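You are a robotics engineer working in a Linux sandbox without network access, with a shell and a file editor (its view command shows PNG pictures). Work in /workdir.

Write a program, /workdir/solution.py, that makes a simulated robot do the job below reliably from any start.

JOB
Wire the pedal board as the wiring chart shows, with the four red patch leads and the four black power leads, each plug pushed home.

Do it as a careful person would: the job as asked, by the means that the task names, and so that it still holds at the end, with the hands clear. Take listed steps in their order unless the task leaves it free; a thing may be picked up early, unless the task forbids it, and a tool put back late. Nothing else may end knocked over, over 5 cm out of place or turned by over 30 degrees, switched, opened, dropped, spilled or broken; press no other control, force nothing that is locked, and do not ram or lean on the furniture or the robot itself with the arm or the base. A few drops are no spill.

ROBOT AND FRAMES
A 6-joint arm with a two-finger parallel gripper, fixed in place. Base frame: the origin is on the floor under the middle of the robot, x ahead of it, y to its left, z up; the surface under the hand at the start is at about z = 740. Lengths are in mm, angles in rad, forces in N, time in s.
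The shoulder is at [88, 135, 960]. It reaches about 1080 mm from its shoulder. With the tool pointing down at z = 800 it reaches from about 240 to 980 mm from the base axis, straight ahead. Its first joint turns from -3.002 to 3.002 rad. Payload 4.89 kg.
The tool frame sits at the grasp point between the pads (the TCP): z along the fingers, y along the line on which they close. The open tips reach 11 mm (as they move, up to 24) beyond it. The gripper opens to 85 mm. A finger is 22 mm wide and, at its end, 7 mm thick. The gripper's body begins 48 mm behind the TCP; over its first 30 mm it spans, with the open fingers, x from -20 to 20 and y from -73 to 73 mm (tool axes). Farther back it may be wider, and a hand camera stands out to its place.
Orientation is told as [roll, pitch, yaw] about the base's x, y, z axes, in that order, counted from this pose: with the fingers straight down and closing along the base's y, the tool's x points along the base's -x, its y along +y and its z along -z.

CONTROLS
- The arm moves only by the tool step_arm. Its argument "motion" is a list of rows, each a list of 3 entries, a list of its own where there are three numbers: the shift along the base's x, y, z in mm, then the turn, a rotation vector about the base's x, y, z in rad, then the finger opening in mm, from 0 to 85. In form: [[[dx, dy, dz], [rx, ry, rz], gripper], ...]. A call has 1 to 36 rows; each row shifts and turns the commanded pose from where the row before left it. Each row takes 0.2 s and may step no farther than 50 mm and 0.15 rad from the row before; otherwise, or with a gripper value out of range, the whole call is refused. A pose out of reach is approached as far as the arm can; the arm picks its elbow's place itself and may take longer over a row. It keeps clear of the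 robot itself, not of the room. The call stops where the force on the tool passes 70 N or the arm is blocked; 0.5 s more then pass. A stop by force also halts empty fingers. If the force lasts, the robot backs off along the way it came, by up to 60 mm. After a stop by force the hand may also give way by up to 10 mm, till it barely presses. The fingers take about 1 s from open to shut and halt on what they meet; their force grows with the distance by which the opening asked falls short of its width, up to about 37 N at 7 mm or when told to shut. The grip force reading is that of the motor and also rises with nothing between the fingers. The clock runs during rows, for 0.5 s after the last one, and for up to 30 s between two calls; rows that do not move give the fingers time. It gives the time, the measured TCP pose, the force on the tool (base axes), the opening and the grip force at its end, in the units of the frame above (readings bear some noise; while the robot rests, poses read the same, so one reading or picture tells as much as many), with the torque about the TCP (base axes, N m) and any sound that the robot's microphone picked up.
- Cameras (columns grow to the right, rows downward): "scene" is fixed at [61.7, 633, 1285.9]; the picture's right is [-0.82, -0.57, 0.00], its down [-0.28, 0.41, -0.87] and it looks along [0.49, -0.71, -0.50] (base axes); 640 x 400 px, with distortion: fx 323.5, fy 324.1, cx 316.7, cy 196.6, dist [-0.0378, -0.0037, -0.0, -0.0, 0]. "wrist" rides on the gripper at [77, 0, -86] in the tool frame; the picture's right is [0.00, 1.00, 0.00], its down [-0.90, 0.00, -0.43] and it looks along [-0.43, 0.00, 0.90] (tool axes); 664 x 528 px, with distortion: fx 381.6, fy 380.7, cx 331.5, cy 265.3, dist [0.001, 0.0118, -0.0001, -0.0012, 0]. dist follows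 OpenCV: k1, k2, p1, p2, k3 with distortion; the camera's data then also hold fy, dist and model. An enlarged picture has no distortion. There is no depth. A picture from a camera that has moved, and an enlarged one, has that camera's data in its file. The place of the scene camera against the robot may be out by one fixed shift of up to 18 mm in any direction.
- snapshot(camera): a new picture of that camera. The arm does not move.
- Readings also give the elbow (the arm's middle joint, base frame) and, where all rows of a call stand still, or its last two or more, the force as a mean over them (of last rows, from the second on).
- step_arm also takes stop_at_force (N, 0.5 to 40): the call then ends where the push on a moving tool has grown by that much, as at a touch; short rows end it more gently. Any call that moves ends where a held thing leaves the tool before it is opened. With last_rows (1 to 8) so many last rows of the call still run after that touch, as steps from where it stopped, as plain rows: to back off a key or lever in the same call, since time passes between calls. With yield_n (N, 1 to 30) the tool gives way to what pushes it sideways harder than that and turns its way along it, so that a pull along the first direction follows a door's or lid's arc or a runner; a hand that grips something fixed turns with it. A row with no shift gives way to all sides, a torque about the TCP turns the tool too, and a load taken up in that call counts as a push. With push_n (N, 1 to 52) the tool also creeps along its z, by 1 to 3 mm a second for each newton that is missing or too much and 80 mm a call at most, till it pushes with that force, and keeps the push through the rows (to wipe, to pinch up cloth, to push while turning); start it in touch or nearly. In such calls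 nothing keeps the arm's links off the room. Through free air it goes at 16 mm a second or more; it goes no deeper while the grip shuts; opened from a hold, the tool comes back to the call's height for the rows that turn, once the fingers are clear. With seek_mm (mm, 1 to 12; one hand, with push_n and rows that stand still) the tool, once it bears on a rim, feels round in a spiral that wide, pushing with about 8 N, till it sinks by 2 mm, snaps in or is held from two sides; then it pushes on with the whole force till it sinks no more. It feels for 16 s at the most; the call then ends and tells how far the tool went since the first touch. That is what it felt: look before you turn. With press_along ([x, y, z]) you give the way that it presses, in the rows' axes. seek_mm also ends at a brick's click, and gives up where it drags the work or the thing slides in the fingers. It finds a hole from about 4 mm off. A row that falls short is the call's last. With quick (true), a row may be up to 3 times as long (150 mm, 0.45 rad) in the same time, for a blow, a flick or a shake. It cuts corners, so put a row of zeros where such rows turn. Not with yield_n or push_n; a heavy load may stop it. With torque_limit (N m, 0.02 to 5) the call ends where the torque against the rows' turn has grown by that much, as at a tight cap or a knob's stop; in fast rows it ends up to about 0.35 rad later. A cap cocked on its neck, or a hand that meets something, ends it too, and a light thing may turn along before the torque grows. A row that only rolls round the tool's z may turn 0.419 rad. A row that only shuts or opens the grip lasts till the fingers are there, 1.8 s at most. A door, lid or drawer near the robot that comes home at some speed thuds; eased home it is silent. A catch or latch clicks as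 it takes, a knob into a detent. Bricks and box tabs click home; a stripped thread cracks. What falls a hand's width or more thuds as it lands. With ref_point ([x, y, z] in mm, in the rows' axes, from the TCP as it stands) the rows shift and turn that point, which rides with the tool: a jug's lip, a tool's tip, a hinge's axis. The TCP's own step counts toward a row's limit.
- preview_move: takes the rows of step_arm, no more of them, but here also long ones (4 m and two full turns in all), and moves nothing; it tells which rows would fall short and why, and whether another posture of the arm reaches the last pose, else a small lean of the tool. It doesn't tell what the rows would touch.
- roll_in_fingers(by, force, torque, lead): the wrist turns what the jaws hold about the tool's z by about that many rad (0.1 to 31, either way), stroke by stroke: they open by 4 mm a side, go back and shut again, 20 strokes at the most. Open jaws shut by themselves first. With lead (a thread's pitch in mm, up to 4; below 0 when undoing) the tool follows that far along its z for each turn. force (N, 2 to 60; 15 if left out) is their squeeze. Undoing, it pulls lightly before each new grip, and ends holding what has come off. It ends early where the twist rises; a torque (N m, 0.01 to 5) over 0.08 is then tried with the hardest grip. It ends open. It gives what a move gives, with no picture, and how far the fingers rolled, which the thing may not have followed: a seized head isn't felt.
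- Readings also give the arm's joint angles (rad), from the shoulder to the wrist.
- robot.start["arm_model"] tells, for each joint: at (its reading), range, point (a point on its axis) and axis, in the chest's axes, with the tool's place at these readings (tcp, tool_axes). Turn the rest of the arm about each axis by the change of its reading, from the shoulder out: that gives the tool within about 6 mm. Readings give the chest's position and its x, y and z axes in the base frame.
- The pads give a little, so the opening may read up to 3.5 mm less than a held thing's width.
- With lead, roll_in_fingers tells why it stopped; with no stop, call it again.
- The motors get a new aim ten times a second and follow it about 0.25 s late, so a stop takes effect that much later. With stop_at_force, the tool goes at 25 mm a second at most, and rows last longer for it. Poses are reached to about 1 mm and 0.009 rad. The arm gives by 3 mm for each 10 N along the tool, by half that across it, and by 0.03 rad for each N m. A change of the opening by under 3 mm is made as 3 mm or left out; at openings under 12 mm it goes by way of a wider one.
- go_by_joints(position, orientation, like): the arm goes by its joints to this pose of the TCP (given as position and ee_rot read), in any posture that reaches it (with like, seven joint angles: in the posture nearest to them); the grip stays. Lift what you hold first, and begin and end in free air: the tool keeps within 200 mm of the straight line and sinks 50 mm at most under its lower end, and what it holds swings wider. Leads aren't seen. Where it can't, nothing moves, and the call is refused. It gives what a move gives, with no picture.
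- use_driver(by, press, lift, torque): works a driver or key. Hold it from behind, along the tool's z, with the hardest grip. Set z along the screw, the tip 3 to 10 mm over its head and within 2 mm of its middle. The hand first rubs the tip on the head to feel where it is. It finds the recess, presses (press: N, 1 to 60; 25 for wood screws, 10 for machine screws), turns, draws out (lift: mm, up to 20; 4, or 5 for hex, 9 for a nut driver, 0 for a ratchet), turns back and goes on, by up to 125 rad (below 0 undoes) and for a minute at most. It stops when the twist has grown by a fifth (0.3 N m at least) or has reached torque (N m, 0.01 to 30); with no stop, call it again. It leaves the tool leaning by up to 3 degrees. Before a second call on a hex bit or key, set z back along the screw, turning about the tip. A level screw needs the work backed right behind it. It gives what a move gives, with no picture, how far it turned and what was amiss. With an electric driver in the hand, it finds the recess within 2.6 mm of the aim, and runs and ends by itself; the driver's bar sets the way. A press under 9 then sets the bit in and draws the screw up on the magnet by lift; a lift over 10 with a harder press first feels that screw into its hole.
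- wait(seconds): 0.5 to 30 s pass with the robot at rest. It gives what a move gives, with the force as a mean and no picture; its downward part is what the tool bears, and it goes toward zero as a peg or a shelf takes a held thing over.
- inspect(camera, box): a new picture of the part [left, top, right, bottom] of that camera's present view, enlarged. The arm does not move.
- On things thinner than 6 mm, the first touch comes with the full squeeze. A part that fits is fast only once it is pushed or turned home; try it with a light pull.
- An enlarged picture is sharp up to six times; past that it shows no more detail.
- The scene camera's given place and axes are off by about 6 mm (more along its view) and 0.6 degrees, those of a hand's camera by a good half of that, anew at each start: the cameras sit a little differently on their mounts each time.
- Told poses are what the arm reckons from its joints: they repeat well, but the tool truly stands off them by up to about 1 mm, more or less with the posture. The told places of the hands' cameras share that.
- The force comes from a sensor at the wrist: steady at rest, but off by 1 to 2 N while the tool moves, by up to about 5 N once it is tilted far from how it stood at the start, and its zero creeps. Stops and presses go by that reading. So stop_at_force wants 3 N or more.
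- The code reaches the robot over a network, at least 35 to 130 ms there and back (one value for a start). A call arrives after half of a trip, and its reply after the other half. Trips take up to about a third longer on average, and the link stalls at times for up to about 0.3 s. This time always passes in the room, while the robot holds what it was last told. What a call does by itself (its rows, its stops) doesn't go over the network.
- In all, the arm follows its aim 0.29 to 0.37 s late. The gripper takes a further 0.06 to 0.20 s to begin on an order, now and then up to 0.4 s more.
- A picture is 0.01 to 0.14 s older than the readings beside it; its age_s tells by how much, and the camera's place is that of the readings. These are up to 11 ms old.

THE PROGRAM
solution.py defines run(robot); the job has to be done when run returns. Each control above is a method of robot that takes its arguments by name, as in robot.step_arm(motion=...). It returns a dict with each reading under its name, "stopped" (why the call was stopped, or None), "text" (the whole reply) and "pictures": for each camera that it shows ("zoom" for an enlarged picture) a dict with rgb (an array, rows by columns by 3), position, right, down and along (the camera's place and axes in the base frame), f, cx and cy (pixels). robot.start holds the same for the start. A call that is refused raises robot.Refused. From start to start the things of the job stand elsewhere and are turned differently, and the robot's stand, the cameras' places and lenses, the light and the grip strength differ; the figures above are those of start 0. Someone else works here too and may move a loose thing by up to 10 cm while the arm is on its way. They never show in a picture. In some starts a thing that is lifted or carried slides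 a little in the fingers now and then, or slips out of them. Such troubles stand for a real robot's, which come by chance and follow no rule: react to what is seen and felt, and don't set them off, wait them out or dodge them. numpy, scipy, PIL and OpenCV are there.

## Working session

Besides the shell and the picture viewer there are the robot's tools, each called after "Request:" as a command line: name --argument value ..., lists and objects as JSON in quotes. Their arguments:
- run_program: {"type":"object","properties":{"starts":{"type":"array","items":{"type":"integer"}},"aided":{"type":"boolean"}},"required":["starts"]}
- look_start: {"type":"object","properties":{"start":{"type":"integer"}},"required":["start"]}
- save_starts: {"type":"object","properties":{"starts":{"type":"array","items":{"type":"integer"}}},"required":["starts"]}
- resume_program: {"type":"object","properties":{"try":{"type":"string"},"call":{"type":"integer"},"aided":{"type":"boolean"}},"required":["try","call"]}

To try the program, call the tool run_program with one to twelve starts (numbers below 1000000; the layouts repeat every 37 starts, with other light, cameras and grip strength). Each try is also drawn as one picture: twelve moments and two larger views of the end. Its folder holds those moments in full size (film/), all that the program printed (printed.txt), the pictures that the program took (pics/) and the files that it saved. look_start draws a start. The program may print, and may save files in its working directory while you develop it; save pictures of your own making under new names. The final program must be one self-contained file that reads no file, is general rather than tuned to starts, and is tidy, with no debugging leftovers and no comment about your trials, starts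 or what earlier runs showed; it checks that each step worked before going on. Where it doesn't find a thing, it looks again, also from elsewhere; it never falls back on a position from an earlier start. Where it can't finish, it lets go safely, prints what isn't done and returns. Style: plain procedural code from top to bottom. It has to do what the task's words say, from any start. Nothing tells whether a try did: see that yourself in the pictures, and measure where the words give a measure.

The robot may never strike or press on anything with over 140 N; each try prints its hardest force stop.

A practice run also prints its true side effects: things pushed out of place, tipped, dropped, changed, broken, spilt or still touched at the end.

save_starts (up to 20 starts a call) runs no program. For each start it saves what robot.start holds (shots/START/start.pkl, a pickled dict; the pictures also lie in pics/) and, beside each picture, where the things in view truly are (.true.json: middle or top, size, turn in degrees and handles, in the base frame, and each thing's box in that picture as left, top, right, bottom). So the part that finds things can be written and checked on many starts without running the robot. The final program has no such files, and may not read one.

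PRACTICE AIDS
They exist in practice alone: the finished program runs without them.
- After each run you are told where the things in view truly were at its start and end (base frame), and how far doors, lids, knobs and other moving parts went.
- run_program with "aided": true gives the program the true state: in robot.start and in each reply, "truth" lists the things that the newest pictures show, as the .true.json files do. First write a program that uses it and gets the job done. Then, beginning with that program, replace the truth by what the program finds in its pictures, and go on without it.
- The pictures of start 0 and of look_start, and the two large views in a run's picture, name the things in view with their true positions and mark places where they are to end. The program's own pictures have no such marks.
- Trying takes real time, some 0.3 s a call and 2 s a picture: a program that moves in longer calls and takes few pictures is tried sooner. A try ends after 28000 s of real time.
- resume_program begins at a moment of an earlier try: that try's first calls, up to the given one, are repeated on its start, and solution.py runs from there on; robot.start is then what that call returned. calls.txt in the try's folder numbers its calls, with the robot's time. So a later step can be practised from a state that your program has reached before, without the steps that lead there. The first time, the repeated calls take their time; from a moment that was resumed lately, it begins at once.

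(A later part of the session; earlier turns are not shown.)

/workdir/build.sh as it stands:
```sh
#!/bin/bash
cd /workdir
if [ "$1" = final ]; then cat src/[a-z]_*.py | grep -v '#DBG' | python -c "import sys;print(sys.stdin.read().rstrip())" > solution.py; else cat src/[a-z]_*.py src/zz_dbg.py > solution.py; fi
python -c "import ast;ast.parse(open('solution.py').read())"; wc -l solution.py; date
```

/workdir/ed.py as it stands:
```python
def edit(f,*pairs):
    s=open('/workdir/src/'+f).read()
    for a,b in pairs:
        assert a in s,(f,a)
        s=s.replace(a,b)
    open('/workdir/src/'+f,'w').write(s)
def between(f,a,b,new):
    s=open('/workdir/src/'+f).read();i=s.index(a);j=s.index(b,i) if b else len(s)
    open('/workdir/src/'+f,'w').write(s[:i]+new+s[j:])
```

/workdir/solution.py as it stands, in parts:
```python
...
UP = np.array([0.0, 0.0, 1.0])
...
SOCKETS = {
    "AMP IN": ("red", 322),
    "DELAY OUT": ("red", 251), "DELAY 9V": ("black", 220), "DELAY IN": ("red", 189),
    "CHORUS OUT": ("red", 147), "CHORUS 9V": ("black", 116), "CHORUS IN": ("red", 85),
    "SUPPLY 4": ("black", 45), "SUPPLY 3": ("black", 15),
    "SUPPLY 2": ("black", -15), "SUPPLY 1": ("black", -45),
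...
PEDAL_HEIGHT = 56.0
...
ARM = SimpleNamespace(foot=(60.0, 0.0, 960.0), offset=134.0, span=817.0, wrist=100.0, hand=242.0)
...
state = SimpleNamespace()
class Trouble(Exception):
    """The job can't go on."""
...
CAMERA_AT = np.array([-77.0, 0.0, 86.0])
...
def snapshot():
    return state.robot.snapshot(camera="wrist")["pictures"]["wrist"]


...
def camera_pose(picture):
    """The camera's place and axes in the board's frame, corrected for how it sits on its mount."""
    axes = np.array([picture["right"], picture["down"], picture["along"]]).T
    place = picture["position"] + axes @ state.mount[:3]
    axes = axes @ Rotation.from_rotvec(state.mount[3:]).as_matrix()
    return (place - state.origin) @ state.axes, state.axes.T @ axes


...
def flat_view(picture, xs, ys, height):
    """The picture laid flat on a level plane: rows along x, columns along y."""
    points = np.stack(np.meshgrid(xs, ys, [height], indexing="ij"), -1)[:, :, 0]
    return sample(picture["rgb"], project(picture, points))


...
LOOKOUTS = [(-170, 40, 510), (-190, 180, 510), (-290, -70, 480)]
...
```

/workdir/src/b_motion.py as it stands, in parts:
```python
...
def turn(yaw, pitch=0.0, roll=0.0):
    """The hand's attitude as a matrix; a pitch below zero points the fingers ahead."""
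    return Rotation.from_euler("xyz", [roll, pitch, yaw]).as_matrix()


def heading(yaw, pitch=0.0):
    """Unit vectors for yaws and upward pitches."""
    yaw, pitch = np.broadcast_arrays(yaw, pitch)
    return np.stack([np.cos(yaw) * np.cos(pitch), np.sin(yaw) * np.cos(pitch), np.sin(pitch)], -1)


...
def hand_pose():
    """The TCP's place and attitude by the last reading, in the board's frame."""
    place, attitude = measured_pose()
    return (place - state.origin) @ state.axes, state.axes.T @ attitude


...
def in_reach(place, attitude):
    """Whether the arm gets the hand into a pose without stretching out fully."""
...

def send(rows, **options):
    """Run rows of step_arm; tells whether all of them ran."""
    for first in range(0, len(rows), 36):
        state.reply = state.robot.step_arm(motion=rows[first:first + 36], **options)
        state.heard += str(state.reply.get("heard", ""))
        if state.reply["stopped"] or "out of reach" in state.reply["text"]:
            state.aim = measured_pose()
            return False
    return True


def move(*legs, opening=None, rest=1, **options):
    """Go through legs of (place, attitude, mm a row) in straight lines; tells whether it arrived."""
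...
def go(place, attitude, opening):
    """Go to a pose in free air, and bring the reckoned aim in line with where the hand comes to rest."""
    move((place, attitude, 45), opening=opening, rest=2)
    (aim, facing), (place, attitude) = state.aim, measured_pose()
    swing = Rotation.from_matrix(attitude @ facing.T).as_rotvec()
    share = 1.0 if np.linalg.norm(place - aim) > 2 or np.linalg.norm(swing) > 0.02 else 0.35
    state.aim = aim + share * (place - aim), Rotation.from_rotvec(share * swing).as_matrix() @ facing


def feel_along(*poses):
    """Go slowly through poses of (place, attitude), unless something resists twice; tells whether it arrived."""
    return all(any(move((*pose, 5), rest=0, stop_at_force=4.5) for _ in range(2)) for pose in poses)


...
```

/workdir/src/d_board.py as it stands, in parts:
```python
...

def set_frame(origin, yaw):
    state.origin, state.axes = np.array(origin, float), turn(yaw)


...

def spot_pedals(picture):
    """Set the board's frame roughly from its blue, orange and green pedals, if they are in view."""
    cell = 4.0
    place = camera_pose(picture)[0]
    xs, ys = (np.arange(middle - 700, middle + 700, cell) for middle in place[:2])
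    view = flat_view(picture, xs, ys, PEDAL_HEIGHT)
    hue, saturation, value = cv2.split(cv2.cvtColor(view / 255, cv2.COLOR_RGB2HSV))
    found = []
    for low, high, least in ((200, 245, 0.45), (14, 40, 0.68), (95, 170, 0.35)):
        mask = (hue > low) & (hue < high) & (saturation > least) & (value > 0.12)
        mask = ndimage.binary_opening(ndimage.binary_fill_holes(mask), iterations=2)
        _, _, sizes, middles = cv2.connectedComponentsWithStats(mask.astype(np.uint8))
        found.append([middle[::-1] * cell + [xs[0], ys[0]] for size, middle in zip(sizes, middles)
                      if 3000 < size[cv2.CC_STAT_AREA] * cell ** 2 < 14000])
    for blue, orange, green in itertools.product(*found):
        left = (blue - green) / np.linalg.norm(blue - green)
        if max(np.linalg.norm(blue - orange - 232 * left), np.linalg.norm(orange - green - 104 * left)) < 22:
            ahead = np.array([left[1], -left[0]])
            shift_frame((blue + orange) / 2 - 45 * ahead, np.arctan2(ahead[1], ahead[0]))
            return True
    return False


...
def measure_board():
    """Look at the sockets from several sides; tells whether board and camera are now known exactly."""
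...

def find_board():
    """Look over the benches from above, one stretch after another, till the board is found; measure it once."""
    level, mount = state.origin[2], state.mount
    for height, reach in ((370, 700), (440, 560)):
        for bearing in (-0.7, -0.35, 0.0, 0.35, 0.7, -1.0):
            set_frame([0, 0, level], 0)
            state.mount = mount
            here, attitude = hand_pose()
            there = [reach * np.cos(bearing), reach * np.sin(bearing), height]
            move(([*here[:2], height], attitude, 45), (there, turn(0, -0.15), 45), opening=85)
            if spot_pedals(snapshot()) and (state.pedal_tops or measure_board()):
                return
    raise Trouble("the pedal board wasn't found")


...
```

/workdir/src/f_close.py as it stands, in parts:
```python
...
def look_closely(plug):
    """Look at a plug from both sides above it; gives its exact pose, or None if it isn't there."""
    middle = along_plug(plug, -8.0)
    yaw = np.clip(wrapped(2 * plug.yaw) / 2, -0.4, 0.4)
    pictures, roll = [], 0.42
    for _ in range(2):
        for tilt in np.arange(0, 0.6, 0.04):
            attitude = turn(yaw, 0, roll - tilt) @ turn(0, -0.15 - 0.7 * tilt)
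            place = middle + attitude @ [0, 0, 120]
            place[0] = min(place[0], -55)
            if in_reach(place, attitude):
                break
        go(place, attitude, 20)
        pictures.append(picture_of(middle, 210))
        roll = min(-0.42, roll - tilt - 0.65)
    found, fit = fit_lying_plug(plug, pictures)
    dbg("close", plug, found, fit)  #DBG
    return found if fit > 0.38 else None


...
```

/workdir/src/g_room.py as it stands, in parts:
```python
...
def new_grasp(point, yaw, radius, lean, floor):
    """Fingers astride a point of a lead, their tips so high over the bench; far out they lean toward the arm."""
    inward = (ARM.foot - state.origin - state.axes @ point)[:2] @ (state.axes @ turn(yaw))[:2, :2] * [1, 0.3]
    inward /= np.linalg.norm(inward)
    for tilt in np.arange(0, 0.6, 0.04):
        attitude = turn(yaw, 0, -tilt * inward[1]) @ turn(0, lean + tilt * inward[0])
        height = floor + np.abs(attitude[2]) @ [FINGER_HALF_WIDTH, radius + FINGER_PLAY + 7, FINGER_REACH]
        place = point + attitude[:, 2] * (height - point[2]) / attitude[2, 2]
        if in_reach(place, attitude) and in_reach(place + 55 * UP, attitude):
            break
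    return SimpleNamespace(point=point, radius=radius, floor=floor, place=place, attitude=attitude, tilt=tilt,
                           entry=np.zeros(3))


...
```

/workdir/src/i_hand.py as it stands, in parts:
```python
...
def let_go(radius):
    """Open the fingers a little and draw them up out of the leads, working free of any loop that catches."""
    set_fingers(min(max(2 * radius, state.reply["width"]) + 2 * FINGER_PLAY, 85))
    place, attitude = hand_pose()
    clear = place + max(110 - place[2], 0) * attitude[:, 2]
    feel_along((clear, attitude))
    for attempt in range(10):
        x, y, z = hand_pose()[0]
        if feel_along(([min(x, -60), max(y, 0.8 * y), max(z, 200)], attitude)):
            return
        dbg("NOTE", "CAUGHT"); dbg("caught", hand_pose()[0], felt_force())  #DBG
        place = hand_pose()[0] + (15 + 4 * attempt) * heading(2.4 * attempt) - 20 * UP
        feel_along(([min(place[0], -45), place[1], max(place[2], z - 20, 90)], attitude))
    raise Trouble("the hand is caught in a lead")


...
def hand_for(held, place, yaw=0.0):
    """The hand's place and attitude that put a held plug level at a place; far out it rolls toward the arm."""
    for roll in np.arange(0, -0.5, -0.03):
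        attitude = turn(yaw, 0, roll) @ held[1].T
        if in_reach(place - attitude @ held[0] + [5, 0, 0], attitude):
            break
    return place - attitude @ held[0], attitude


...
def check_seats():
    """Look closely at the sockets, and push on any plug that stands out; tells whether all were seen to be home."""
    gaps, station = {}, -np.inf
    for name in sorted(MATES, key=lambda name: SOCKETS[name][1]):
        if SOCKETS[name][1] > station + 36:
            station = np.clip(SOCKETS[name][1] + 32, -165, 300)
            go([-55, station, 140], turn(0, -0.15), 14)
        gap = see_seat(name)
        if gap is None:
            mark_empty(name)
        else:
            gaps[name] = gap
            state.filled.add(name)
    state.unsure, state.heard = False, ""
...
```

```bash
cd /workdir && cp solution.py /tmp/solution_030.py && python - <<'E'
from ed import *
edit('b_motion.py',
('''def send(rows, **options):''','''def way_to_arm(place):
    """The level direction from a place to the arm's foot."""
    way = ((ARM.foot - state.origin) @ state.axes - place) * [1, 1, 0]
    return way / np.linalg.norm(way)


def within_reach(place, attitude):
    """A pose in free air, drawn in toward the arm as far as need be."""
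    places = [place + step * way_to_arm(place) for step in range(0, 200, 10)]
    return next((nearer for nearer in places if in_reach(nearer, attitude)), place), attitude


def send(rows, **options):'''))
edit('d_board.py',
('''def find_board():
    """Look over the benches from above, one stretch after another, till the board is found; measure it once."""
    level, mount = state.origin[2], state.mount
    for height, reach in ((370, 700), (440, 560)):
        for bearing in (-0.7, -0.35, 0.0, 0.35, 0.7, -1.0):
            set_frame([0, 0, level], 0)
            state.mount = mount
            here, attitude = hand_pose()
            there = [reach * np.cos(bearing), reach * np.sin(bearing), height]
            move(([*here[:2], height], attitude, 45), (there, turn(0, -0.15), 45), opening=85)
            if spot_pedals(snapshot()) and (state.pedal_tops or measure_board()):
                return
    raise Trouble("the pedal board wasn't found")
''','''def face_board():
    """Go over the board's rough place and spot it again from straight in front; tells whether it is there."""
    go([-90, -50, 370], turn(0, -0.05), 85)
    return spot_pedals([snapshot()])


def find_board():
    """Sweep the camera to and fro over the benches till the board is found; measure it once."""
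    level, mount = state.origin[2], state.mount
    for reach, height in ((700, 400), (540, 460)):
        pictures = []
        for bearing in np.r_[-0.7:-2:-0.4, -1.3:2:0.4, 1.1:0:-0.8]:
            set_frame([0, 0, level], 0)
            state.mount = mount
            here, attitude = hand_pose()
            move(([*here[:2], height], attitude, 45), (reach * heading(bearing) + height * UP, turn(bearing, -0.15), 45),
                 opening=85)
            pictures = [snapshot()] + pictures[:1]
            if spot_pedals(pictures) and face_board() and (state.pedal_tops or measure_board()):
                return
    raise Trouble("the pedal board wasn't found")
'''))
between('d_board.py','def spot_pedals(picture):','    for blue, orange, green','''def spot_pedals(pictures):
    """Set the board's frame roughly from its blue, orange and green pedals, if the pictures show them."""
    cell, found = 4.0, ([], [], [])
    for picture in pictures:
        xs, ys = (np.arange(middle - 700, middle + 700, cell) for middle in camera_pose(picture)[0][:2])
        view = flat_view(picture, xs, ys, PEDAL_HEIGHT)
        hue, saturation, value = cv2.split(cv2.cvtColor(view / 255, cv2.COLOR_RGB2HSV))
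        for places, (low, high, least) in zip(found, ((200, 245, 0.45), (14, 40, 0.68), (95, 170, 0.35))):
            mask = (hue > low) & (hue < high) & (saturation > least) & (value > 0.12)
            mask = ndimage.binary_opening(ndimage.binary_fill_holes(mask), iterations=2)
            _, _, sizes, middles = cv2.connectedComponentsWithStats(mask.astype(np.uint8))
            places += [middle[::-1] * cell + [xs[0], ys[0]] for size, middle in zip(sizes, middles)
                       if 3000 < size[cv2.CC_STAT_AREA] * cell ** 2 < 14000]
''')
E
cat ed.py; sed -n 15,40p src/d_board.py; python -c "
import numpy as np;print(np.r_[-0.7:-2:-0.4, -1.3:2:0.4, 1.1:0:-0.8])"
```

```text
def edit(f,*pairs):
    s=open('/workdir/src/'+f).read()
    for a,b in pairs:
        assert a in s,(f,a)
        s=s.replace(a,b)
    open('/workdir/src/'+f,'w').write(s)
def between(f,a,b,new):
    s=open('/workdir/src/'+f).read();i=s.index(a);j=s.index(b,i) if b else len(s)
    open('/workdir/src/'+f,'w').write(s[:i]+new+s[j:])
def spot_pedals(pictures):
    """Set the board's frame roughly from its blue, orange and green pedals, if the pictures show them."""
    cell, found = 4.0, ([], [], [])
    for picture in pictures:
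        xs, ys = (np.arange(middle - 700, middle + 700, cell) for middle in camera_pose(picture)[0][:2])
        view = flat_view(picture, xs, ys, PEDAL_HEIGHT)
        hue, saturation, value = cv2.split(cv2.cvtColor(view / 255, cv2.COLOR_RGB2HSV))
        for places, (low, high, least) in zip(found, ((200, 245, 0.45), (14, 40, 0.68), (95, 170, 0.35))):
            mask = (hue > low) & (hue < high) & (saturation > least) & (value > 0.12)
            mask = ndimage.binary_opening(ndimage.binary_fill_holes(mask), iterations=2)
            _, _, sizes, middles = cv2.connectedComponentsWithStats(mask.astype(np.uint8))
            places += [middle[::-1] * cell + [xs[0], ys[0]] for size, middle in zip(sizes, middles)
                       if 3000 < size[cv2.CC_STAT_AREA] * cell ** 2 < 14000]
    for blue, orange, green in itertools.product(*found):
        left = (blue - green) / np.linalg.norm(blue - green)
        if max(np.linalg.norm(blue - orange - 232 * left), np.linalg.norm(orange - green - 104 * left)) < 22:
            ahead = np.array([left[1], -left[0]])
            shift_frame((blue + orange) / 2 - 45 * ahead, np.arctan2(ahead[1], ahead[0]))
            return True
    return False


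def socket_place(name):
    return np.array([0.0, SOCKETS[name][1], SOCKET_HEIGHT])


[-0.7 -1.1 -1.5 -1.9 -1.3 -0.9 -0.5 -0.1  0.3  0.7  1.1  1.5  1.9  1.1
  0.3]
```

```bash
cd /workdir && python - <<'E'
from ed import *
edit('d_board.py',
('''        for bearing in np.r_[-0.7:-2:-0.4, -1.3:2:0.4, 1.1:0:-0.8]:
''','''        for bearing in SWEEP:
'''),
('''            move(([*here[:2], height], attitude, 45), (reach * heading(bearing) + height * UP, turn(bearing, -0.15), 45),
                 opening=85)
''','''            there = reach * heading(bearing) + height * UP
            move(([*here[:2], height], attitude, 45), (there, turn(bearing, -0.15), 45), opening=85)
'''),
('''def set_frame(origin, yaw):''','''SWEEP = (-0.7, -1.1, -1.5, -1.9, -1.3, -0.9, -0.5, -0.1, 0.3, 0.7, 1.1, 1.5, 1.9, 1.3, 0.9, 0.5, 0.1, -0.3)


def set_frame(origin, yaw):'''),
("    go([-90, -50, 370], turn(0, -0.05), 85)\n","    go([-90, -20, 370], turn(0, -0.15), 85)\n"))
edit('b_motion.py',
('''    """Go to a pose in free air, and bring the reckoned aim in line with where the hand comes to rest."""
    move((place, attitude, 45), opening=opening, rest=2)''','''    """Go to a pose in free air, or as near as can be, and bring the reckoned aim in line with where the hand rests."""
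    move((*within_reach(place, attitude), 45), opening=opening, rest=2)'''))
edit('f_close.py',
('''    pictures, roll = [], 0.42
''','''    pictures, roll, side = [], 0.42, np.copysign(1, way_to_arm(middle)[1])
'''),
("turn(yaw, 0, roll - tilt) @","turn(yaw, 0, side * (roll - tilt)) @"))
edit('g_room.py',
("    inward = (ARM.foot - state.origin - state.axes @ point)[:2] @ (state.axes @ turn(yaw))[:2, :2] * [1, 0.3]\n",
 "    inward = way_to_arm(point) @ turn(yaw) * [1, 0.3, 0]\n"))
edit('i_hand.py',
("if feel_along(([min(x, -60), max(y, 0.8 * y), max(z, 200)], attitude)):","if feel_along(within_reach([min(x, -60), y, max(z, 200)], attitude)):"),
("for roll in np.arange(0, -0.5, -0.03):","for roll in np.copysign(np.arange(0, 0.5, 0.03), -way_to_arm(place)[1]):"),
("station = np.clip(SOCKETS[name][1] + 32, -165, 300)","station = min(SOCKETS[name][1] + 32, 300)"))
E
./build.sh; python - <<'E'
import numpy as np, solution as S
from solution import *
for name,o,y in (('24',[680,-552,740],.05),('19',[738,-523,740],-.04),('mirror',[720,450,740],0),('21',[285,-740,740],-.83)):
    set_frame(o,y)
    print(name,[ (np.round(within_reach(p,a)[0])).tolist() for p,a in (([-55,-219,140],turn(0,-.15)),([-55,300,140],turn(0,-.15)),([-60,-251,200],turn(0,-.3,-.1)),([-90,-20,370],turn(0,-.15)),([-60,-170,115],turn(0,-.35)),([-60,0,115],turn(0,-.35,.4)),([-60,0,115],turn(0,-.35,-.4)))])
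    for eye in LOOKOUTS:
        attitude = turn(0, 0, np.arctan2(40 - eye[1], eye[2])) @ turn(0, 0.2 + np.arctan2(eye[0] + 170, eye[2]))
        p=eye - attitude @ CAMERA_AT
        print('   ',np.round(within_reach(p,attitude)[0]-p))
E
```

```text
1345 solution.py
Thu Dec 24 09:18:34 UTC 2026
24 [[-83.0, -177.0, 140.0], [-55.0, 300.0, 140.0], [-87.0, -209.0, 200.0], [-90.0, -20.0, 370.0], [-60.0, -170.0, 115.0], [-60.0, 0.0, 115.0], [-60.0, 0.0, 115.0]]
    [0. 0. 0.]
    [0. 0. 0.]
    [0. 0. 0.]
19 [[-82.0, -189.0, 140.0], [-55.0, 300.0, 140.0], [-79.0, -228.0, 200.0], [-90.0, -20.0, 370.0], [-60.0, -170.0, 115.0], [-60.0, 0.0, 115.0], [-60.0, 0.0, 115.0]]
    [0. 0. 0.]
    [0. 0. 0.]
    [0. 0. 0.]
mirror [[-55.0, -219.0, 140.0], [-86.0, 261.0, 140.0], [-60.0, -251.0, 200.0], [-90.0, -20.0, 370.0], [-60.0, -170.0, 115.0], [-60.0, 0.0, 115.0], [-60.0, 0.0, 115.0]]
    [0. 0. 0.]
    [-73. -83.   0.]
    [0. 0. 0.]
21 [[-55.0, -219.0, 140.0], [-55.0, 300.0, 140.0], [-60.0, -251.0, 200.0], [-90.0, -20.0, 370.0], [-60.0, -170.0, 115.0], [-60.0, 0.0, 115.0], [-60.0, 0.0, 115.0]]
    [0. 0. 0.]
    [0. 0. 0.]
    [0. 0. 0.]
```

```bash
cd /workdir && python - <<'E'
from ed import *
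edit('b_motion.py',
('''    """A pose in free air, drawn in toward the arm as far as need be."""
    places = [place + step * way_to_arm(place) for step in range(0, 200, 10)]
''','''    """A pose in free air, drawn along the board toward the arm as far as need be."""
    places = [place + step * way_to_arm(place) * [0, 1, 0] for step in range(0, 250, 10)]
'''))
E
./build.sh; python - <<'E'
import numpy as np, solution as S
from solution import *
for name,o,y in (('24',[680,-552,740],.05),('19',[738,-523,740],-.04),('mirror',[720,450,740],0),('21',[285,-740,740],-.83)):
    set_frame(o,y)
    print(name,[ (np.round(within_reach(p,a)[0])).tolist() for p,a in (([-55,-219,140],turn(0,-.15)),([-55,300,140],turn(0,-.15)),([-60,-251,200],turn(0,-.3,-.1)),([-90,-20,370],turn(0,-.15)))])
E
```

```text
1345 solution.py
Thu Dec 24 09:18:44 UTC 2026
24 [[-55.0, -161.0, 140.0], [-55.0, 300.0, 140.0], [-60.0, -200.0, 200.0], [-90.0, -20.0, 370.0]]
19 [[-55.0, -167.0, 140.0], [-55.0, 300.0, 140.0], [-60.0, -213.0, 200.0], [-90.0, -20.0, 370.0]]
mirror [[-55.0, -219.0, 140.0], [-55.0, 246.0, 140.0], [-60.0, -251.0, 200.0], [-90.0, -20.0, 370.0]]
21 [[-55.0, -219.0, 140.0], [-55.0, 300.0, 140.0], [-60.0, -251.0, 200.0], [-90.0, -20.0, 370.0]]
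```

Request:
run_program --starts '[21,58,24,61,57,63,59,56]'

```text
start 21: the program ran to its end; ended at 839 s after 436 calls; force stops 0; side effects: none; picture: runs/031_start21/film.png
truly, at the start (base frame, mm): red patch lead middle [-25.0, -773.0, 743.0]; red patch plug middle [56.0, -838.0, 747.0], turned -141.0 degrees; black power lead middle [62.0, -747.0, 742.0]; black power lead middle [114.0, -684.0, 742.0]; red patch lead middle [137.0, -620.0, 743.0]; red patch plug middle [204.0, -699.0, 747.0], turned -128.0 degrees; red patch plug middle [230.0, -666.0, 747.0], turned -128.0 degrees; black power lead middle [218.0, -529.0, 742.0]; black power plug middle [267.0, -615.0, 746.0], turned -139.0 degrees; black power plug middle [298.0, -587.0, 746.0], turned -139.0 degrees; red patch lead middle [280.0, -497.0, 743.0]; red patch plug middle [339.0, -582.0, 747.0], turned -133.0 degrees; red patch plug middle [368.0, -552.0, 747.0], turned -133.0 degrees; black power lead middle [346.0, -453.0, 742.0]; black power plug middle [400.0, -536.0, 746.0], turned -135.0 degrees; black power plug middle [430.0, -506.0, 746.0], turned -135.0 degrees
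truly, at the end (base frame, mm): red patch lead middle [62.0, -814.0, 764.0]; red patch plug middle [121.0, -900.0, 775.0], turned -133.0 degrees; red patch plug middle [150.0, -869.0, 775.0], turned -133.0 degrees; black power lead middle [130.0, -743.0, 757.0]; black power plug middle [165.0, -841.0, 775.0], turned -134.0 degrees; black power plug middle [235.0, -768.0, 775.0], turned -133.0 degrees; black power lead middle [92.0, -794.0, 759.0]; black power plug middle [94.0, -916.0, 775.0], turned -134.0 degrees; black power plug middle [214.0, -789.0, 775.0], turned -133.0 degrees; red patch lead middle [185.0, -700.0, 763.0]; red patch plug middle [193.0, -824.0, 775.0], turned -134.0 degrees; red patch plug middle [309.0, -701.0, 775.0], turned -133.0 degrees; black power lead middle [221.0, -646.0, 759.0]; black power plug middle [255.0, -746.0, 775.0], turned -134.0 degrees; black power plug middle [325.0, -672.0, 775.0], turned -133.0 degrees; red patch lead middle [293.0, -571.0, 764.0]
All eight leads are wired as the chart shows, each plug home.

start 58: the program ran to its end; ended at 840 s after 440 calls; force stops 0; side effects: none; picture: runs/031_start58/film.png
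truly, at the start (base frame, mm): red patch lead middle [-25.0, -773.0, 743.0]; red patch plug middle [24.0, -865.0, 747.0], turned -141.0 degrees; red patch plug middle [56.0, -838.0, 747.0], turned -141.0 degrees; black power lead middle [62.0, -747.0, 742.0]; black power plug middle [121.0, -826.0, 746.0], turned -131.0 degrees; black power plug middle [149.0, -794.0, 746.0], turned -131.0 degrees; black power lead middle [114.0, -684.0, 742.0]; black power plug middle [168.0, -768.0, 746.0], turned -135.0 degrees; black power plug middle [198.0, -738.0, 746.0], turned -135.0 degrees; red patch lead middle [137.0, -620.0, 743.0]; red patch plug middle [204.0, -699.0, 747.0], turned -128.0 degrees; red patch plug middle [230.0, -666.0, 747.0], turned -128.0 degrees; black power lead middle [218.0, -529.0, 742.0]; black power plug middle [267.0, -615.0, 746.0], turned -139.0 degrees; black power plug middle [298.0, -587.0, 746.0], turned -139.0 degrees; red patch lead middle [280.0, -497.0, 743.0]
truly, at the end (base frame, mm): red patch lead middle [63.0, -815.0, 764.0]; red patch plug middle [122.0, -900.0, 775.0], turned -133.0 degrees; red patch plug middle [150.0, -870.0, 775.0], turned -133.0 degrees; black power lead middle [130.0, -744.0, 757.0]; black power plug middle [166.0, -841.0, 775.0], turned -133.0 degrees; black power plug middle [235.0, -768.0, 775.0], turned -133.0 degrees; black power lead middle [92.0, -794.0, 759.0]; black power plug middle [94.0, -917.0, 775.0], turned -134.0 degrees; black power plug middle [214.0, -790.0, 775.0], turned -133.0 degrees; red patch lead middle [185.0, -701.0, 763.0]; red patch plug middle [193.0, -824.0, 775.0], turned -134.0 degrees; red patch plug middle [309.0, -701.0, 775.0], turned -133.0 degrees; black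 power lead middle [221.0, -647.0, 759.0]; black power plug middle [256.0, -746.0, 775.0], turned -133.0 degrees; black power plug middle [325.0, -673.0, 775.0], turned -133.0 degrees; red patch lead middle [293.0, -572.0, 764.0]
All eight leads are wired as the chart shows, each plug home.

start 24: the program ran to its end; ended at 1034 s after 548 calls; force stops 0; side effects: none; picture: runs/031_start24/film.png
truly, at the start (base frame, mm): red patch lead middle [473.0, -807.0, 743.0]; red patch plug middle [575.0, -788.0, 747.0], turned -68.0 degrees; red patch plug middle [559.0, -749.0, 747.0], turned -68.0 degrees; black power lead middle [507.0, -685.0, 742.0]; black power plug middle [603.0, -708.0, 746.0], turned -91.0 degrees; black power plug middle [604.0, -666.0, 746.0], turned -91.0 degrees; black power lead middle [500.0, -606.0, 742.0]; black power plug middle [597.0, -630.0, 746.0], turned -92.0 degrees; black power plug middle [598.0, -588.0, 746.0], turned -92.0 degrees; red patch lead middle [503.0, -519.0, 743.0]; red patch plug middle [605.0, -539.0, 747.0], turned -89.0 degrees; red patch plug middle [604.0, -497.0, 747.0], turned -89.0 degrees; black power lead middle [506.0, -458.0, 742.0]; black power plug middle [605.0, -461.0, 746.0], turned -79.0 degrees; black power plug middle [597.0, -419.0, 746.0], turned -79.0 degrees; red patch lead middle [502.0, -356.0, 743.0]
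truly, at the end (base frame, mm): red patch lead middle [581.0, -725.0, 764.0]; red patch plug middle [683.0, -742.0, 775.0], turned -87.0 degrees; red patch plug middle [681.0, -700.0, 775.0], turned -87.0 degrees; black power lead middle [576.0, -626.0, 757.0]; black power plug middle [671.0, -669.0, 775.0], turned -88.0 degrees; black power plug middle [667.0, -569.0, 775.0], turned -87.0 degrees; black power lead middle [586.0, -690.0, 760.0]; black power plug middle [676.0, -773.0, 775.0], turned -88.0 degrees; black power plug middle [668.0, -599.0, 775.0], turned -87.0 degrees; red patch lead middle [584.0, -558.0, 763.0]; red patch plug middle [678.0, -638.0, 775.0], turned -88.0 degrees; red patch plug middle [670.0, -468.0, 775.0], turned -87.0 degrees; black power lead middle [569.0, -494.0, 759.0]; black power plug middle [665.0, -538.0, 775.0], turned -88.0 degrees; black power plug middle [660.0, -438.0, 775.0], turned -87.0 degrees; red patch lead middle [578.0, -360.0, 771.0]
Stopped: no way was found to go on. Not seen to be wired: DELAY OUT - AMP IN.

start 61: the program ran to its end; ended at 1214 s after 622 calls; force stops 0; side effects: none; picture: runs/031_start61/film.png
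truly, at the start (base frame, mm): red patch lead middle [473.0, -807.0, 743.0]; red patch plug middle [575.0, -788.0, 747.0], turned -68.0 degrees; red patch plug middle [559.0, -749.0, 747.0], turned -68.0 degrees; black power lead middle [507.0, -685.0, 742.0]; black power plug middle [603.0, -708.0, 746.0], turned -91.0 degrees; black power plug middle [604.0, -666.0, 746.0], turned -91.0 degrees; black power lead middle [500.0, -606.0, 742.0]; black power plug middle [597.0, -630.0, 746.0], turned -92.0 degrees; black power plug middle [598.0, -588.0, 746.0], turned -92.0 degrees; red patch lead middle [503.0, -519.0, 743.0]; red patch plug middle [605.0, -539.0, 747.0], turned -89.0 degrees; red patch plug middle [604.0, -497.0, 747.0], turned -89.0 degrees; black power lead middle [506.0, -458.0, 742.0]; black power plug middle [605.0, -461.0, 746.0], turned -79.0 degrees; black power plug middle [597.0, -419.0, 746.0], turned -79.0 degrees; red patch lead middle [502.0, -356.0, 743.0]
truly, at the end (base frame, mm): red patch lead middle [581.0, -725.0, 764.0]; red patch plug middle [682.0, -742.0, 775.0], turned -87.0 degrees; red patch plug middle [680.0, -700.0, 775.0], turned -87.0 degrees; black power lead middle [576.0, -627.0, 757.0]; black power plug middle [671.0, -669.0, 775.0], turned -87.0 degrees; black power plug middle [666.0, -568.0, 775.0], turned -87.0 degrees; black power lead middle [586.0, -689.0, 760.0]; black power plug middle [668.0, -598.0, 775.0], turned -87.0 degrees; red patch lead middle [583.0, -558.0, 763.0]; red patch plug middle [678.0, -638.0, 775.0], turned -88.0 degrees; red patch plug middle [670.0, -468.0, 775.0], turned -87.0 degrees; black power lead middle [569.0, -494.0, 759.0]; black power plug middle [665.0, -538.0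, 775.0], turned -88.0 degrees; black power plug middle [660.0, -438.0, 775.0], turned -87.0 degrees; red patch lead middle [573.0, -367.0, 761.0]; red patch plug middle [667.0, -406.0, 775.0], turned -88.0 degrees
Stopped: no way was found to go on. Not seen to be wired: DELAY OUT - AMP IN.

start 57: the program ran to its end; ended at 827 s after 426 calls; force stops 0; side effects: none; picture: runs/031_start57/film.png
truly, at the start (base frame, mm): red patch lead middle [211.0, -558.0, 743.0]; red patch plug middle [304.0, -605.0, 747.0], turned -105.0 degrees; red patch plug middle [315.0, -565.0, 747.0], turned -106.0 degrees; black power lead middle [329.0, -460.0, 742.0]; black power plug middle [394.0, -535.0, 746.0], turned -127.0 degrees; black power plug middle [419.0, -501.0, 746.0], turned -127.0 degrees; black power lead middle [373.0, -386.0, 742.0]; black power plug middle [430.0, -467.0, 746.0], turned -132.0 degrees; black power plug middle [459.0, -436.0, 746.0], turned -132.0 degrees; red patch lead middle [461.0, -331.0, 743.0]; red patch plug middle [509.0, -423.0, 747.0], turned -141.0 degrees; red patch plug middle [541.0, -397.0, 747.0], turned -141.0 degrees; black power lead middle [479.0, -261.0, 742.0]; black power plug middle [539.0, -340.0, 746.0], turned -130.0 degrees; black power plug middle [567.0, -308.0, 746.0], turned -130.0 degrees; red patch lead middle [556.0, -193.0, 743.0]
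truly, at the end (base frame, mm): red patch lead middle [391.0, -519.0, 764.0]; red patch plug middle [449.0, -605.0, 775.0], turned -134.0 degrees; red patch plug middle [478.0, -574.0, 775.0], turned -134.0 degrees; black power lead middle [452.0, -460.0, 760.0]; black power plug middle [493.0, -546.0, 775.0], turned -134.0 degrees; black power plug middle [563.0, -473.0, 775.0], turned -133.0 degrees; black power lead middle [429.0, -495.0, 759.0]; black power plug middle [421.0, -621.0, 775.0], turned -135.0 degrees; black power plug middle [542.0, -495.0, 775.0], turned -134.0 degrees; red patch lead middle [515.0, -405.0, 764.0]; red patch plug middle [521.0, -529.0, 775.0], turned -134.0 degrees; red patch plug middle [638.0, -407.0, 775.0], turned -133.0 degrees; black power lead middle [552.0, -350.0, 759.0]; black power plug middle [584.0, -451.0, 775.0], turned -134.0 degrees; black power plug middle [654.0, -379.0, 775.0], turned -134.0 degrees; red patch lead middle [622.0, -278.0, 764.0]
All eight leads are wired as the chart shows, each plug home.

start 63: the program ran to its end; ended at 783 s after 416 calls; force stops 0; side effects: none; picture: runs/031_start63/film.png
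truly, at the start (base frame, mm): red patch lead middle [231.0, -587.0, 743.0]; red patch plug middle [325.0, -633.0, 747.0], turned -103.0 degrees; red patch plug middle [334.0, -592.0, 747.0], turned -103.0 degrees; black power lead middle [329.0, -369.0, 743.0]; black power plug middle [333.0, -471.0, 746.0], turned -171.0 degrees; black power plug middle [359.0, -457.0, 746.0], turned -172.0 degrees; black power lead middle [402.0, -407.0, 742.0]; black power plug middle [455.0, -492.0, 746.0], turned -139.0 degrees; black power plug middle [484.0, -463.0, 746.0], turned -134.0 degrees; red patch lead middle [445.0, -344.0, 743.0]; red patch plug middle [499.0, -432.0, 747.0], turned -137.0 degrees; red patch plug middle [530.0, -404.0, 747.0], turned -137.0 degrees; black power lead middle [515.0, -275.0, 742.0]; black power plug middle [558.0, -364.0, 746.0], turned -142.0 degrees; black power plug middle [591.0, -339.0, 746.0], turned -142.0 degrees; red patch lead middle [553.0, -231.0, 743.0]
truly, at the end (base frame, mm): red patch lead middle [388.0, -510.0, 766.0]; red patch plug middle [444.0, -597.0, 775.0], turned -134.0 degrees; red patch plug middle [473.0, -567.0, 775.0], turned -134.0 degrees; black power lead middle [458.0, -436.0, 760.0]; black power plug middle [489.0, -539.0, 775.0], turned -134.0 degrees; black power plug middle [559.0, -466.0, 775.0], turned -134.0 degrees; black power lead middle [416.0, -491.0, 758.0]; black power plug middle [417.0, -614.0, 775.0], turned -135.0 degrees; black power plug middle [538.0, -488.0, 775.0], turned -133.0 degrees; red patch lead middle [509.0, -399.0, 762.0]; red patch plug middle [516.0, -522.0, 775.0], turned -134.0 degrees; red patch plug middle [634.0, -400.0, 775.0], turned -133.0 degrees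; black power lead middle [599.0, -300.0, 758.0]; black power plug middle [600.0, -422.0, 775.0], turned -134.0 degrees; black power plug middle [721.0, -296.0, 775.0], turned -133.0 degrees; red patch lead middle [619.0, -269.0, 764.0]
All eight leads are wired as the chart shows, each plug home.

start 59: the program ran to its end; ended at 815 s after 432 calls; force stops 0; side effects: none; picture: runs/031_start59/film.png
truly, at the start (base frame, mm): red patch lead middle [550.0, -614.0, 743.0]; red patch plug middle [649.0, -644.0, 747.0], turned -95.0 degrees; red patch plug middle [653.0, -602.0, 747.0], turned -95.0 degrees; black power lead middle [551.0, -536.0, 742.0]; black power plug middle [649.0, -548.0, 746.0], turned -85.0 degrees; black power plug middle [646.0, -506.0, 746.0], turned -85.0 degrees; black power lead middle [525.0, -464.0, 742.0]; black power plug middle [624.0, -464.0, 746.0], turned -78.0 degrees; black power plug middle [616.0, -423.0, 746.0], turned -78.0 degrees; red patch lead middle [539.0, -352.0, 743.0]; red patch plug middle [638.0, -383.0, 747.0], turned -96.0 degrees; red patch plug middle [642.0, -341.0, 747.0], turned -96.0 degrees; black power lead middle [565.0, -289.0, 742.0]; black power plug middle [662.0, -310.0, 746.0], turned -90.0 degrees; black power plug middle [662.0, -268.0, 746.0], turned -90.0 degrees; red patch lead middle [555.0, -222.0, 743.0]
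truly, at the end (base frame, mm): red patch lead middle [614.0, -570.0, 759.0]; red patch plug middle [714.0, -596.0, 775.0], turned -92.0 degrees; red patch plug middle [715.0, -554.0, 775.0], turned -92.0 degrees; black power lead middle [630.0, -507.0, 765.0]; black power plug middle [707.0, -523.0, 775.0], turned -91.0 degrees; black power plug middle [711.0, -422.0, 775.0], turned -91.0 degrees; black power lead middle [622.0, -532.0, 763.0]; black power plug middle [704.0, -626.0, 775.0], turned -93.0 degrees; black power plug middle [709.0, -452.0, 775.0], turned -91.0 degrees; red patch lead middle [629.0, -405.0, 764.0]; red patch plug middle [717.0, -492.0, 775.0], turned -92.0 degrees; red patch plug middle [722.0, -322.0, 775.0], turned -91.0 degrees; black power lead middle [619.0, -338.0, 759.0]; black power plug middle [711.0, -392.0, 775.0], turned -92.0 degrees; black power plug middle [714.0, -291.0, 775.0], turned -91.0 degrees; red patch lead middle [623.0, -237.0, 764.0]
All eight leads are wired as the chart shows, each plug home.

start 56: the program ran to its end; ended at 797 s after 417 calls; force stops 0; side effects: none; picture: runs/031_start56/film.png
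truly, at the start (base frame, mm): red patch lead middle [496.0, -730.0, 743.0]; red patch plug middle [600.0, -739.0, 747.0], turned -83.0 degrees; red patch plug middle [595.0, -697.0, 747.0], turned -83.0 degrees; black power lead middle [588.0, -717.0, 748.0]; black power plug middle [681.0, -683.0, 746.0], turned -53.0 degrees; black power plug middle [656.0, -650.0, 746.0], turned -53.0 degrees; black power lead middle [588.0, -583.0, 742.0]; black power plug middle [687.0, -582.0, 746.0], turned -77.0 degrees; black power plug middle [677.0, -541.0, 746.0], turned -77.0 degrees; red patch lead middle [529.0, -466.0, 743.0]; red patch plug middle [629.0, -491.0, 747.0], turned -93.0 degrees; red patch plug middle [631.0, -449.0, 747.0], turned -93.0 degrees; black power lead middle [570.0, -394.0, 742.0]; black power plug middle [666.0, -415.0, 746.0], turned -90.0 degrees; black power plug middle [667.0, -373.0, 746.0], turned -90.0 degrees; red patch lead middle [542.0, -322.0, 743.0]
truly, at the end (base frame, mm): red patch lead middle [626.0, -687.0, 765.0]; red patch plug middle [726.0, -712.0, 775.0], turned -92.0 degrees; red patch plug middle [728.0, -670.0, 775.0], turned -92.0 degrees; black power lead middle [635.0, -608.0, 760.0]; black power plug middle [721.0, -639.0, 775.0], turned -92.0 degrees; black power plug middle [725.0, -538.0, 775.0], turned -91.0 degrees; black power lead middle [636.0, -643.0, 761.0]; black power plug middle [717.0, -742.0, 775.0], turned -93.0 degrees; black power plug middle [724.0, -568.0, 775.0], turned -93.0 degrees; red patch lead middle [643.0, -520.0, 763.0]; red patch plug middle [731.0, -608.0, 775.0], turned -93.0 degrees; red patch plug middle [738.0, -439.0, 775.0], turned -92.0 degrees; black power lead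 middle [635.0, -455.0, 759.0]; black power plug middle [727.0, -508.0, 775.0], turned -93.0 degrees; black power plug middle [731.0, -407.0, 775.0], turned -92.0 degrees; red patch lead middle [640.0, -352.0, 764.0]
All eight leads are wired as the chart shows, each plug home.
```

```bash
cd /workdir && python summ.py 031; grep -v ' seat ' runs/031_start24/log.txt | tail -70 | cut -c1-200; ls runs/031_start24 | head -80 | tr '\n' ' '
```

```text
031_start21  0:Su2/s 1:Ph9/s 2:PhI+ 3:DrO+ 4:Dr9/s 5:Su1/ASIDEc/w2.4 6:Su1/sw/s 7:PhO+ 8:ChI+/BOARDMOVED 9:Su3/s 10:Ch9/s 11:ChO/s-10+ 12:DeI/sw/s-8+ 13:Su4/s 14:De9/s 15:DeO/s-8+ 16:AmI+ END16 OK
031_start24  0:Su2/s 1:Ph9/s 2:PhI-+/BOARDMOVED 3:DrO+ 4:Dr9/s 5:Su1/ASIDEc/w2.4 6:Su1/s 7:PhO/s-9+ 8:ChI+ 9:Su3/sw/s 10:Ch9/s 11:ChO+ 12:DeI+ 13:Su4/s 14:De9/s 15:DeO/ASIDEc/w3.6 16:AmI+ 17:DeO/ASIDE/blk8 18:DeO/sw/CARRYstop/CAUGHT/CAUGHT/CAUGHT 19:DeO/fit0.09 20:DeO/fit0.20 21:DeO/fit0.23 22:DeO/fit0.27 23:DeO/fit0.21 24:DeO/fit0.37 25:DeO/fit0.17 26:DeO/fit0.13 27:DeO/fit0.16 28:DeO/fit0.21 29:DeO/fit0.27 30:DeO/fit0.38 31:DeO/fit0.09 END15 | Stopped: no way was found to go on. Not seen to be wired: DELAY OUT - AMP IN.
031_start56  0:Dr9/s 1:Su1/s-2+ 2:Su2/s 3:Ph9+ 4:PhO+ 5:ChI+ 6:Su3/s 7:Ch9/s 8:ChO+ 9:DeI/sw+ 10:PhI+/BOARDMOVED 11:DrO+ 12:Su4/s-2+ 13:De9/s 14:DeO+ 15:AmI+ END16 OK
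031_start57  0:Dr9/s/BOARDMOVED 1:Su1/s 2:ChI+ [3:7leads] 4:PhO+ 5:ChO+ 6:DeI-+ 7:Su2/s 8:Ph9/sw/s 9:PhI+ 10:DrO+ 11:Ch9/s 12:Su3/sw/s 13:Su4/s 14:De9/s 15:DeO-+ 16:AmI+ END16 OK
031_start58  0:Su2/s-2+ 1:Ph9/s 2:PhI+ 3:DrO-+/BOARDMOVED 4:Dr9/s 5:Su1/fit0.44/ASIDEc/w2.5 6:Su1/sw/s 7:PhO+ 8:ChI+ 9:Su3/s 10:Ch9+ 11:ChO-+ 12:DeI/sw+ 13:Su4/s0+ 14:De9/s 15:DeO+ 16:AmI+ END16 OK
031_start59  0:Su2/s 1:Ph9/s 2:Su3/s 3:Ch9/s 4:ChO+ 5:DeI+ 6:PhI+ 7:DrO+ 8:Dr9+ 9:Su1/sw+ 10:PhO/ASIDEc/w4.3 11:PhO+ 12:ChI/sw+ 13:Su4+ 14:De9/s 15:DeO+ 16:AmI+/BOARDMOVED END16 OK
031_start61  0:Su2+ 1:Ph9/s 2:PhI+ 3:DrO+ 4:Dr9/s 5:Su1/ASIDEc/w2.4 6:Su1/s 7:PhO+ 8:ChI+ 9:Su3/sw+ 10:Ch9/s 11:ChO+ 12:DeI+ 13:Su4/s 14:De9/s 15:DeO/ASIDEc/w3.6 16:AmI+/BOARDMOVED 17:DeO/ASIDE/blk8 18:DeO/sw/CARRYstop/CAUGHT/CAUGHT 19:DeO/ASIDEc/w3.6 20:DeO/ASIDEc/w3.6 21:DeO/ASIDEc/w3.6 22:DeO/ASIDEc/w3.6 23:DeO/ASIDEc/w3.6 24:DeO/ASIDEc/w3.6 25:DeO/ASIDEc/w3.6 26:DeO/ASIDEc/w3.6 27:DeO/ASIDEc/w3.6 28:DeO/ASIDEc/w3.6 29:DeO/ASIDEc/w3.6 30:DeO/ASIDEc/w3.6 31:DeO/ASIDEc/w3.6 END15 | Stopped: no way was found to go on. Not seen to be wired: DELAY OUT - AMP IN.
031_start63  0:DeI+ 1:ChO+ 2:De9/s 3:Su4/s 4:Su1/s 5:Dr9+ 6:PhO+ 7:ChI+ 8:Su2/sw/s 9:Ph9/s 10:Su3/s 11:Ch9+ 12:DeO+ 13:AmI-+ 14:PhI+ 15:DrO+ END16 OK
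  814 p72 crowded 7.33
  814 p72 aside <red [-95.5 175.8   7. ] y-0.78 p-0.11 > [-85.58 166.05   5.48] 3.20 0.80 <red [-91.5 235.9   7. ] y-0.35 p0.00 >
  821 p72 down 0.00 [0. 0. 0.] [ 0.48 -0.52  7.74] [-0.26 -1.19  0.6 ] True
  833 p72 board (0.98 0.97) [ 0.1  -0.67] [-0.3  -0.72]
  833 p74 SURVEY 18 8 (2 4 6 3 9 12 9 8) .
  833 p74 JOB <red [-100.   172.3    7. ] y-1.13 p0.00 > DELAY OUT
  840 p76 close <red [-100.   172.3    7. ] y-1.13 p0.00 > <red [-98.6 171.2   7.1] y-1.11 p-0.06 > 0.77
  840 p76 crowded -0.31
  847 p76 down 0.00 [ 11.6  -23.27   0.  ] [ 0.64 -0.25  0.21] [ 0.08 -0.4  -0.2 ] False
  852 p76 grip 14.00 41.10 [ 1.34 -1.65  0.42]
  861 p76 carried 9.01 False 14.00 [ 0.54 -3.53 -0.4 ] stopped in row 5: the force on the tool changed by as much as was asked; the commanded pose now lies on the row's line, as far along as the tool 
  876 p76 NOTE CAUGHT
  876 p76 caught [-78.48 236.79  86.64] [ 4.43 -8.02 -3.5 ]
  881 p76 NOTE CAUGHT
  881 p76 caught [-63.84 237.31  97.34] [ 2.39 -6.72 -4.3 ]
  886 p76 NOTE CAUGHT
  886 p76 caught [-68.39 240.63  99.84] [ 0.67 -0.63 -0.7 ]
  896 p76 board (0.99 0.96) [-0.03  0.05] [-0.52 -0.08]
  896 p78 SURVEY 19 8 (3 4 7 3 10 34 10 8) .
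  896 p78 JOB <red [-41.5 234.2   7. ] y-0.41 p0.00 > DELAY OUT
  903 p80 close <red [-41.5 234.2   7. ] y-0.41 p0.00 > <red [-35.4 244.9  -7.6] y-0.54 p0.44 > 0.09
  906 p80 board (0.97 0.98) [ 0.43 -0.12] [ 0.08 -0.19]
  906 p82 SURVEY 20 8 (3 5 7 3 10 33 10 8) .
  906 p82 JOB <red [-41.2 234.1   7. ] y-0.42 p0.00 > DELAY OUT
  913 p84 close <red [-41.2 234.1   7. ] y-0.42 p0.00 > <red [-37.2 220.4  29.1] y-0.45 p0.06 > 0.20
  916 p84 board (0.98 0.98) [-0.01  0.13] [-0.24 -0.  ]
  916 p86 SURVEY 21 8 (3 4 7 3 10 34 10 9) .
  916 p86 JOB <red [-41.4 234.3   7. ] y-0.41 p0.00 > DELAY OUT
  924 p88 close <red [-41.4 234.3   7. ] y-0.41 p0.00 > <red [-43.5 225.3  25.5] y-0.27 p-0.30 > 0.23
  927 p88 board (0.98 0.98) [0.28 0.07] [-0.12  0.06]
  927 p90 SURVEY 22 8 (3 4 7 3 10 34 10 8) .
  927 p90 JOB <red [-41.4 234.3   7. ] y-0.41 p0.00 > DELAY OUT
  934 p92 close <red [-41.4 234.3   7. ] y-0.41 p0.00 > <red [-41.8 221.1  31.9] y-0.34 p-0.19 > 0.27
  938 p92 board (0.98 0.97) [-0.09 -0.03] [-0.39 -0.22]
  938 p94 SURVEY 23 8 (3 5 7 3 10 34 10 9) .
  938 p94 JOB <red [-41.1 233.9   7. ] y-0.41 p0.00 > DELAY OUT
  945 p96 close <red [-41.1 233.9   7. ] y-0.41 p0.00 > <red [-52.8 220.1  44.6] y-0.70 p0.58 > 0.21
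  948 p96 board (0.98 0.98) [0.14 0.15] [-0.08 -0.02]
  948 p98 SURVEY 24 8 (3 4 7 3 10 34 10 9) .
  948 p98 JOB <red [-41.2 234.1   7. ] y-0.42 p0.00 > DELAY OUT
  956 p100 close <red [-41.2 234.1   7. ] y-0.42 p0.00 > <red [-44.1 218.4  39.9] y-0.51 p0.17 > 0.37
  959 p100 board (0.98 0.96) [-0.12  0.07] [-0.48 -0.11]
  959 p102 SURVEY 25 8 (3 5 7 3 10 34 11 8) .
  959 p102 JOB <red [-41.6 233.8   7. ] y-0.42 p0.00 > DELAY OUT
  966 p104 close <red [-41.6 233.8   7. ] y-0.42 p0.00 > <red [-29.4 220.5  22. ] y-0.45 p0.08 > 0.17
  970 p104 board (0.98 0.97) [ 0.27 -0.15] [-0.33 -0.19]
  970 p106 SURVEY 26 8 (3 4 7 3 10 33 10 9) .
  970 p106 JOB <red [-41.4 233.9   7. ] y-0.41 p0.00 > DELAY OUT
  977 p108 close <red [-41.4 233.9   7. ] y-0.41 p0.00 > <red [-31.5 222.9  18.2] y-0.46 p0.05 > 0.13
  980 p108 board (0.97 0.98) [ 0.37 -0.3 ] [-0.03 -0.17]
  980 p110 SURVEY 27 8 (3 4 7 3 9 32 10 8) .
  980 p110 JOB <red [-41.5 234.2   7. ] y-0.41 p0.00 > DELAY OUT
  987 p112 close <red [-41.5 234.2   7. ] y-0.41 p0.00 > <red [-34.  223.1  19.9] y-0.45 p0.01 > 0.16
  991 p112 board (0.98 0.96) [ 0.16 -0.24] [-0.27 -0.35]
  991 p114 SURVEY 28 8 (3 4 7 3 10 34 10 9) .
  991 p114 JOB <red [-41.2 234.2   7. ] y-0.41 p0.00 > DELAY OUT
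  998 p116 close <red [-41.2 234.2   7. ] y-0.41 p0.00 > <red [-40.5 217.2  34.7] y-0.63 p0.26 > 0.21
 1001 p116 board (0.98 0.99) [0.32 0.01] [-0.07  0.01]
 1001 p118 SURVEY 29 8 (3 5 7 3 10 34 10 9) .
 1001 p118 JOB <red [-41.1 234.1   7. ] y-0.42 p0.00 > DELAY OUT
 1008 p120 close <red [-41.1 234.1   7. ] y-0.42 p0.00 > <red [-43.4 222.6  30.7] y-0.36 p-0.14 > 0.27
 1012 p120 board (0.97 0.98) [ 0.38 -0.27] [ 0.07 -0.16]
 1012 p122 SURVEY 30 8 (3 4 7 3 10 34 10 9) .
 1012 p122 JOB <red [-40.9 234.    7. ] y-0.41 p0.00 > DELAY OUT
 1019 p124 close <red [-40.9 234.    7. ] y-0.41 p0.00 > <red [-41.8 219.4  36.9] y-0.42 p0.05 > 0.38
 1022 p124 board (0.98 0.98) [ 0.25 -0.1 ] [-0.26  0.04]
 1022 p126 SURVEY 31 8 (3 4 7 3 10 34 10 9) .
 1022 p126 JOB <red [-41.4 234.3   7. ] y-0.41 p0.00 > DELAY OUT
 1030 p128 close <red [-41.4 234.3   7. ] y-0.41 p0.00 > <red [-38.5 243.6  -5.3] y-0.69 p0.60 > 0.09
 1034 p128 END 15
cal.pkl calls.txt film film.png log.pkl log.txt pics printed.txt s00.jpg s01.jpg s02.jpg s03.jpg s04.jpg s05.jpg s06.jpg s07.jpg s08.jpg s09.jpg s10.jpg s11.jpg s12.jpg s13.jpg s14.jpg s15.jpg s16.jpg s17.jpg s18.jpg s19.jpg s20.jpg s21.jpg s22.jpg s23.jpg s24.jpg s25.jpg s26.jpg s27.jpg s28.jpg s29.jpg s30.jpg s31.jpg solution.py 
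```

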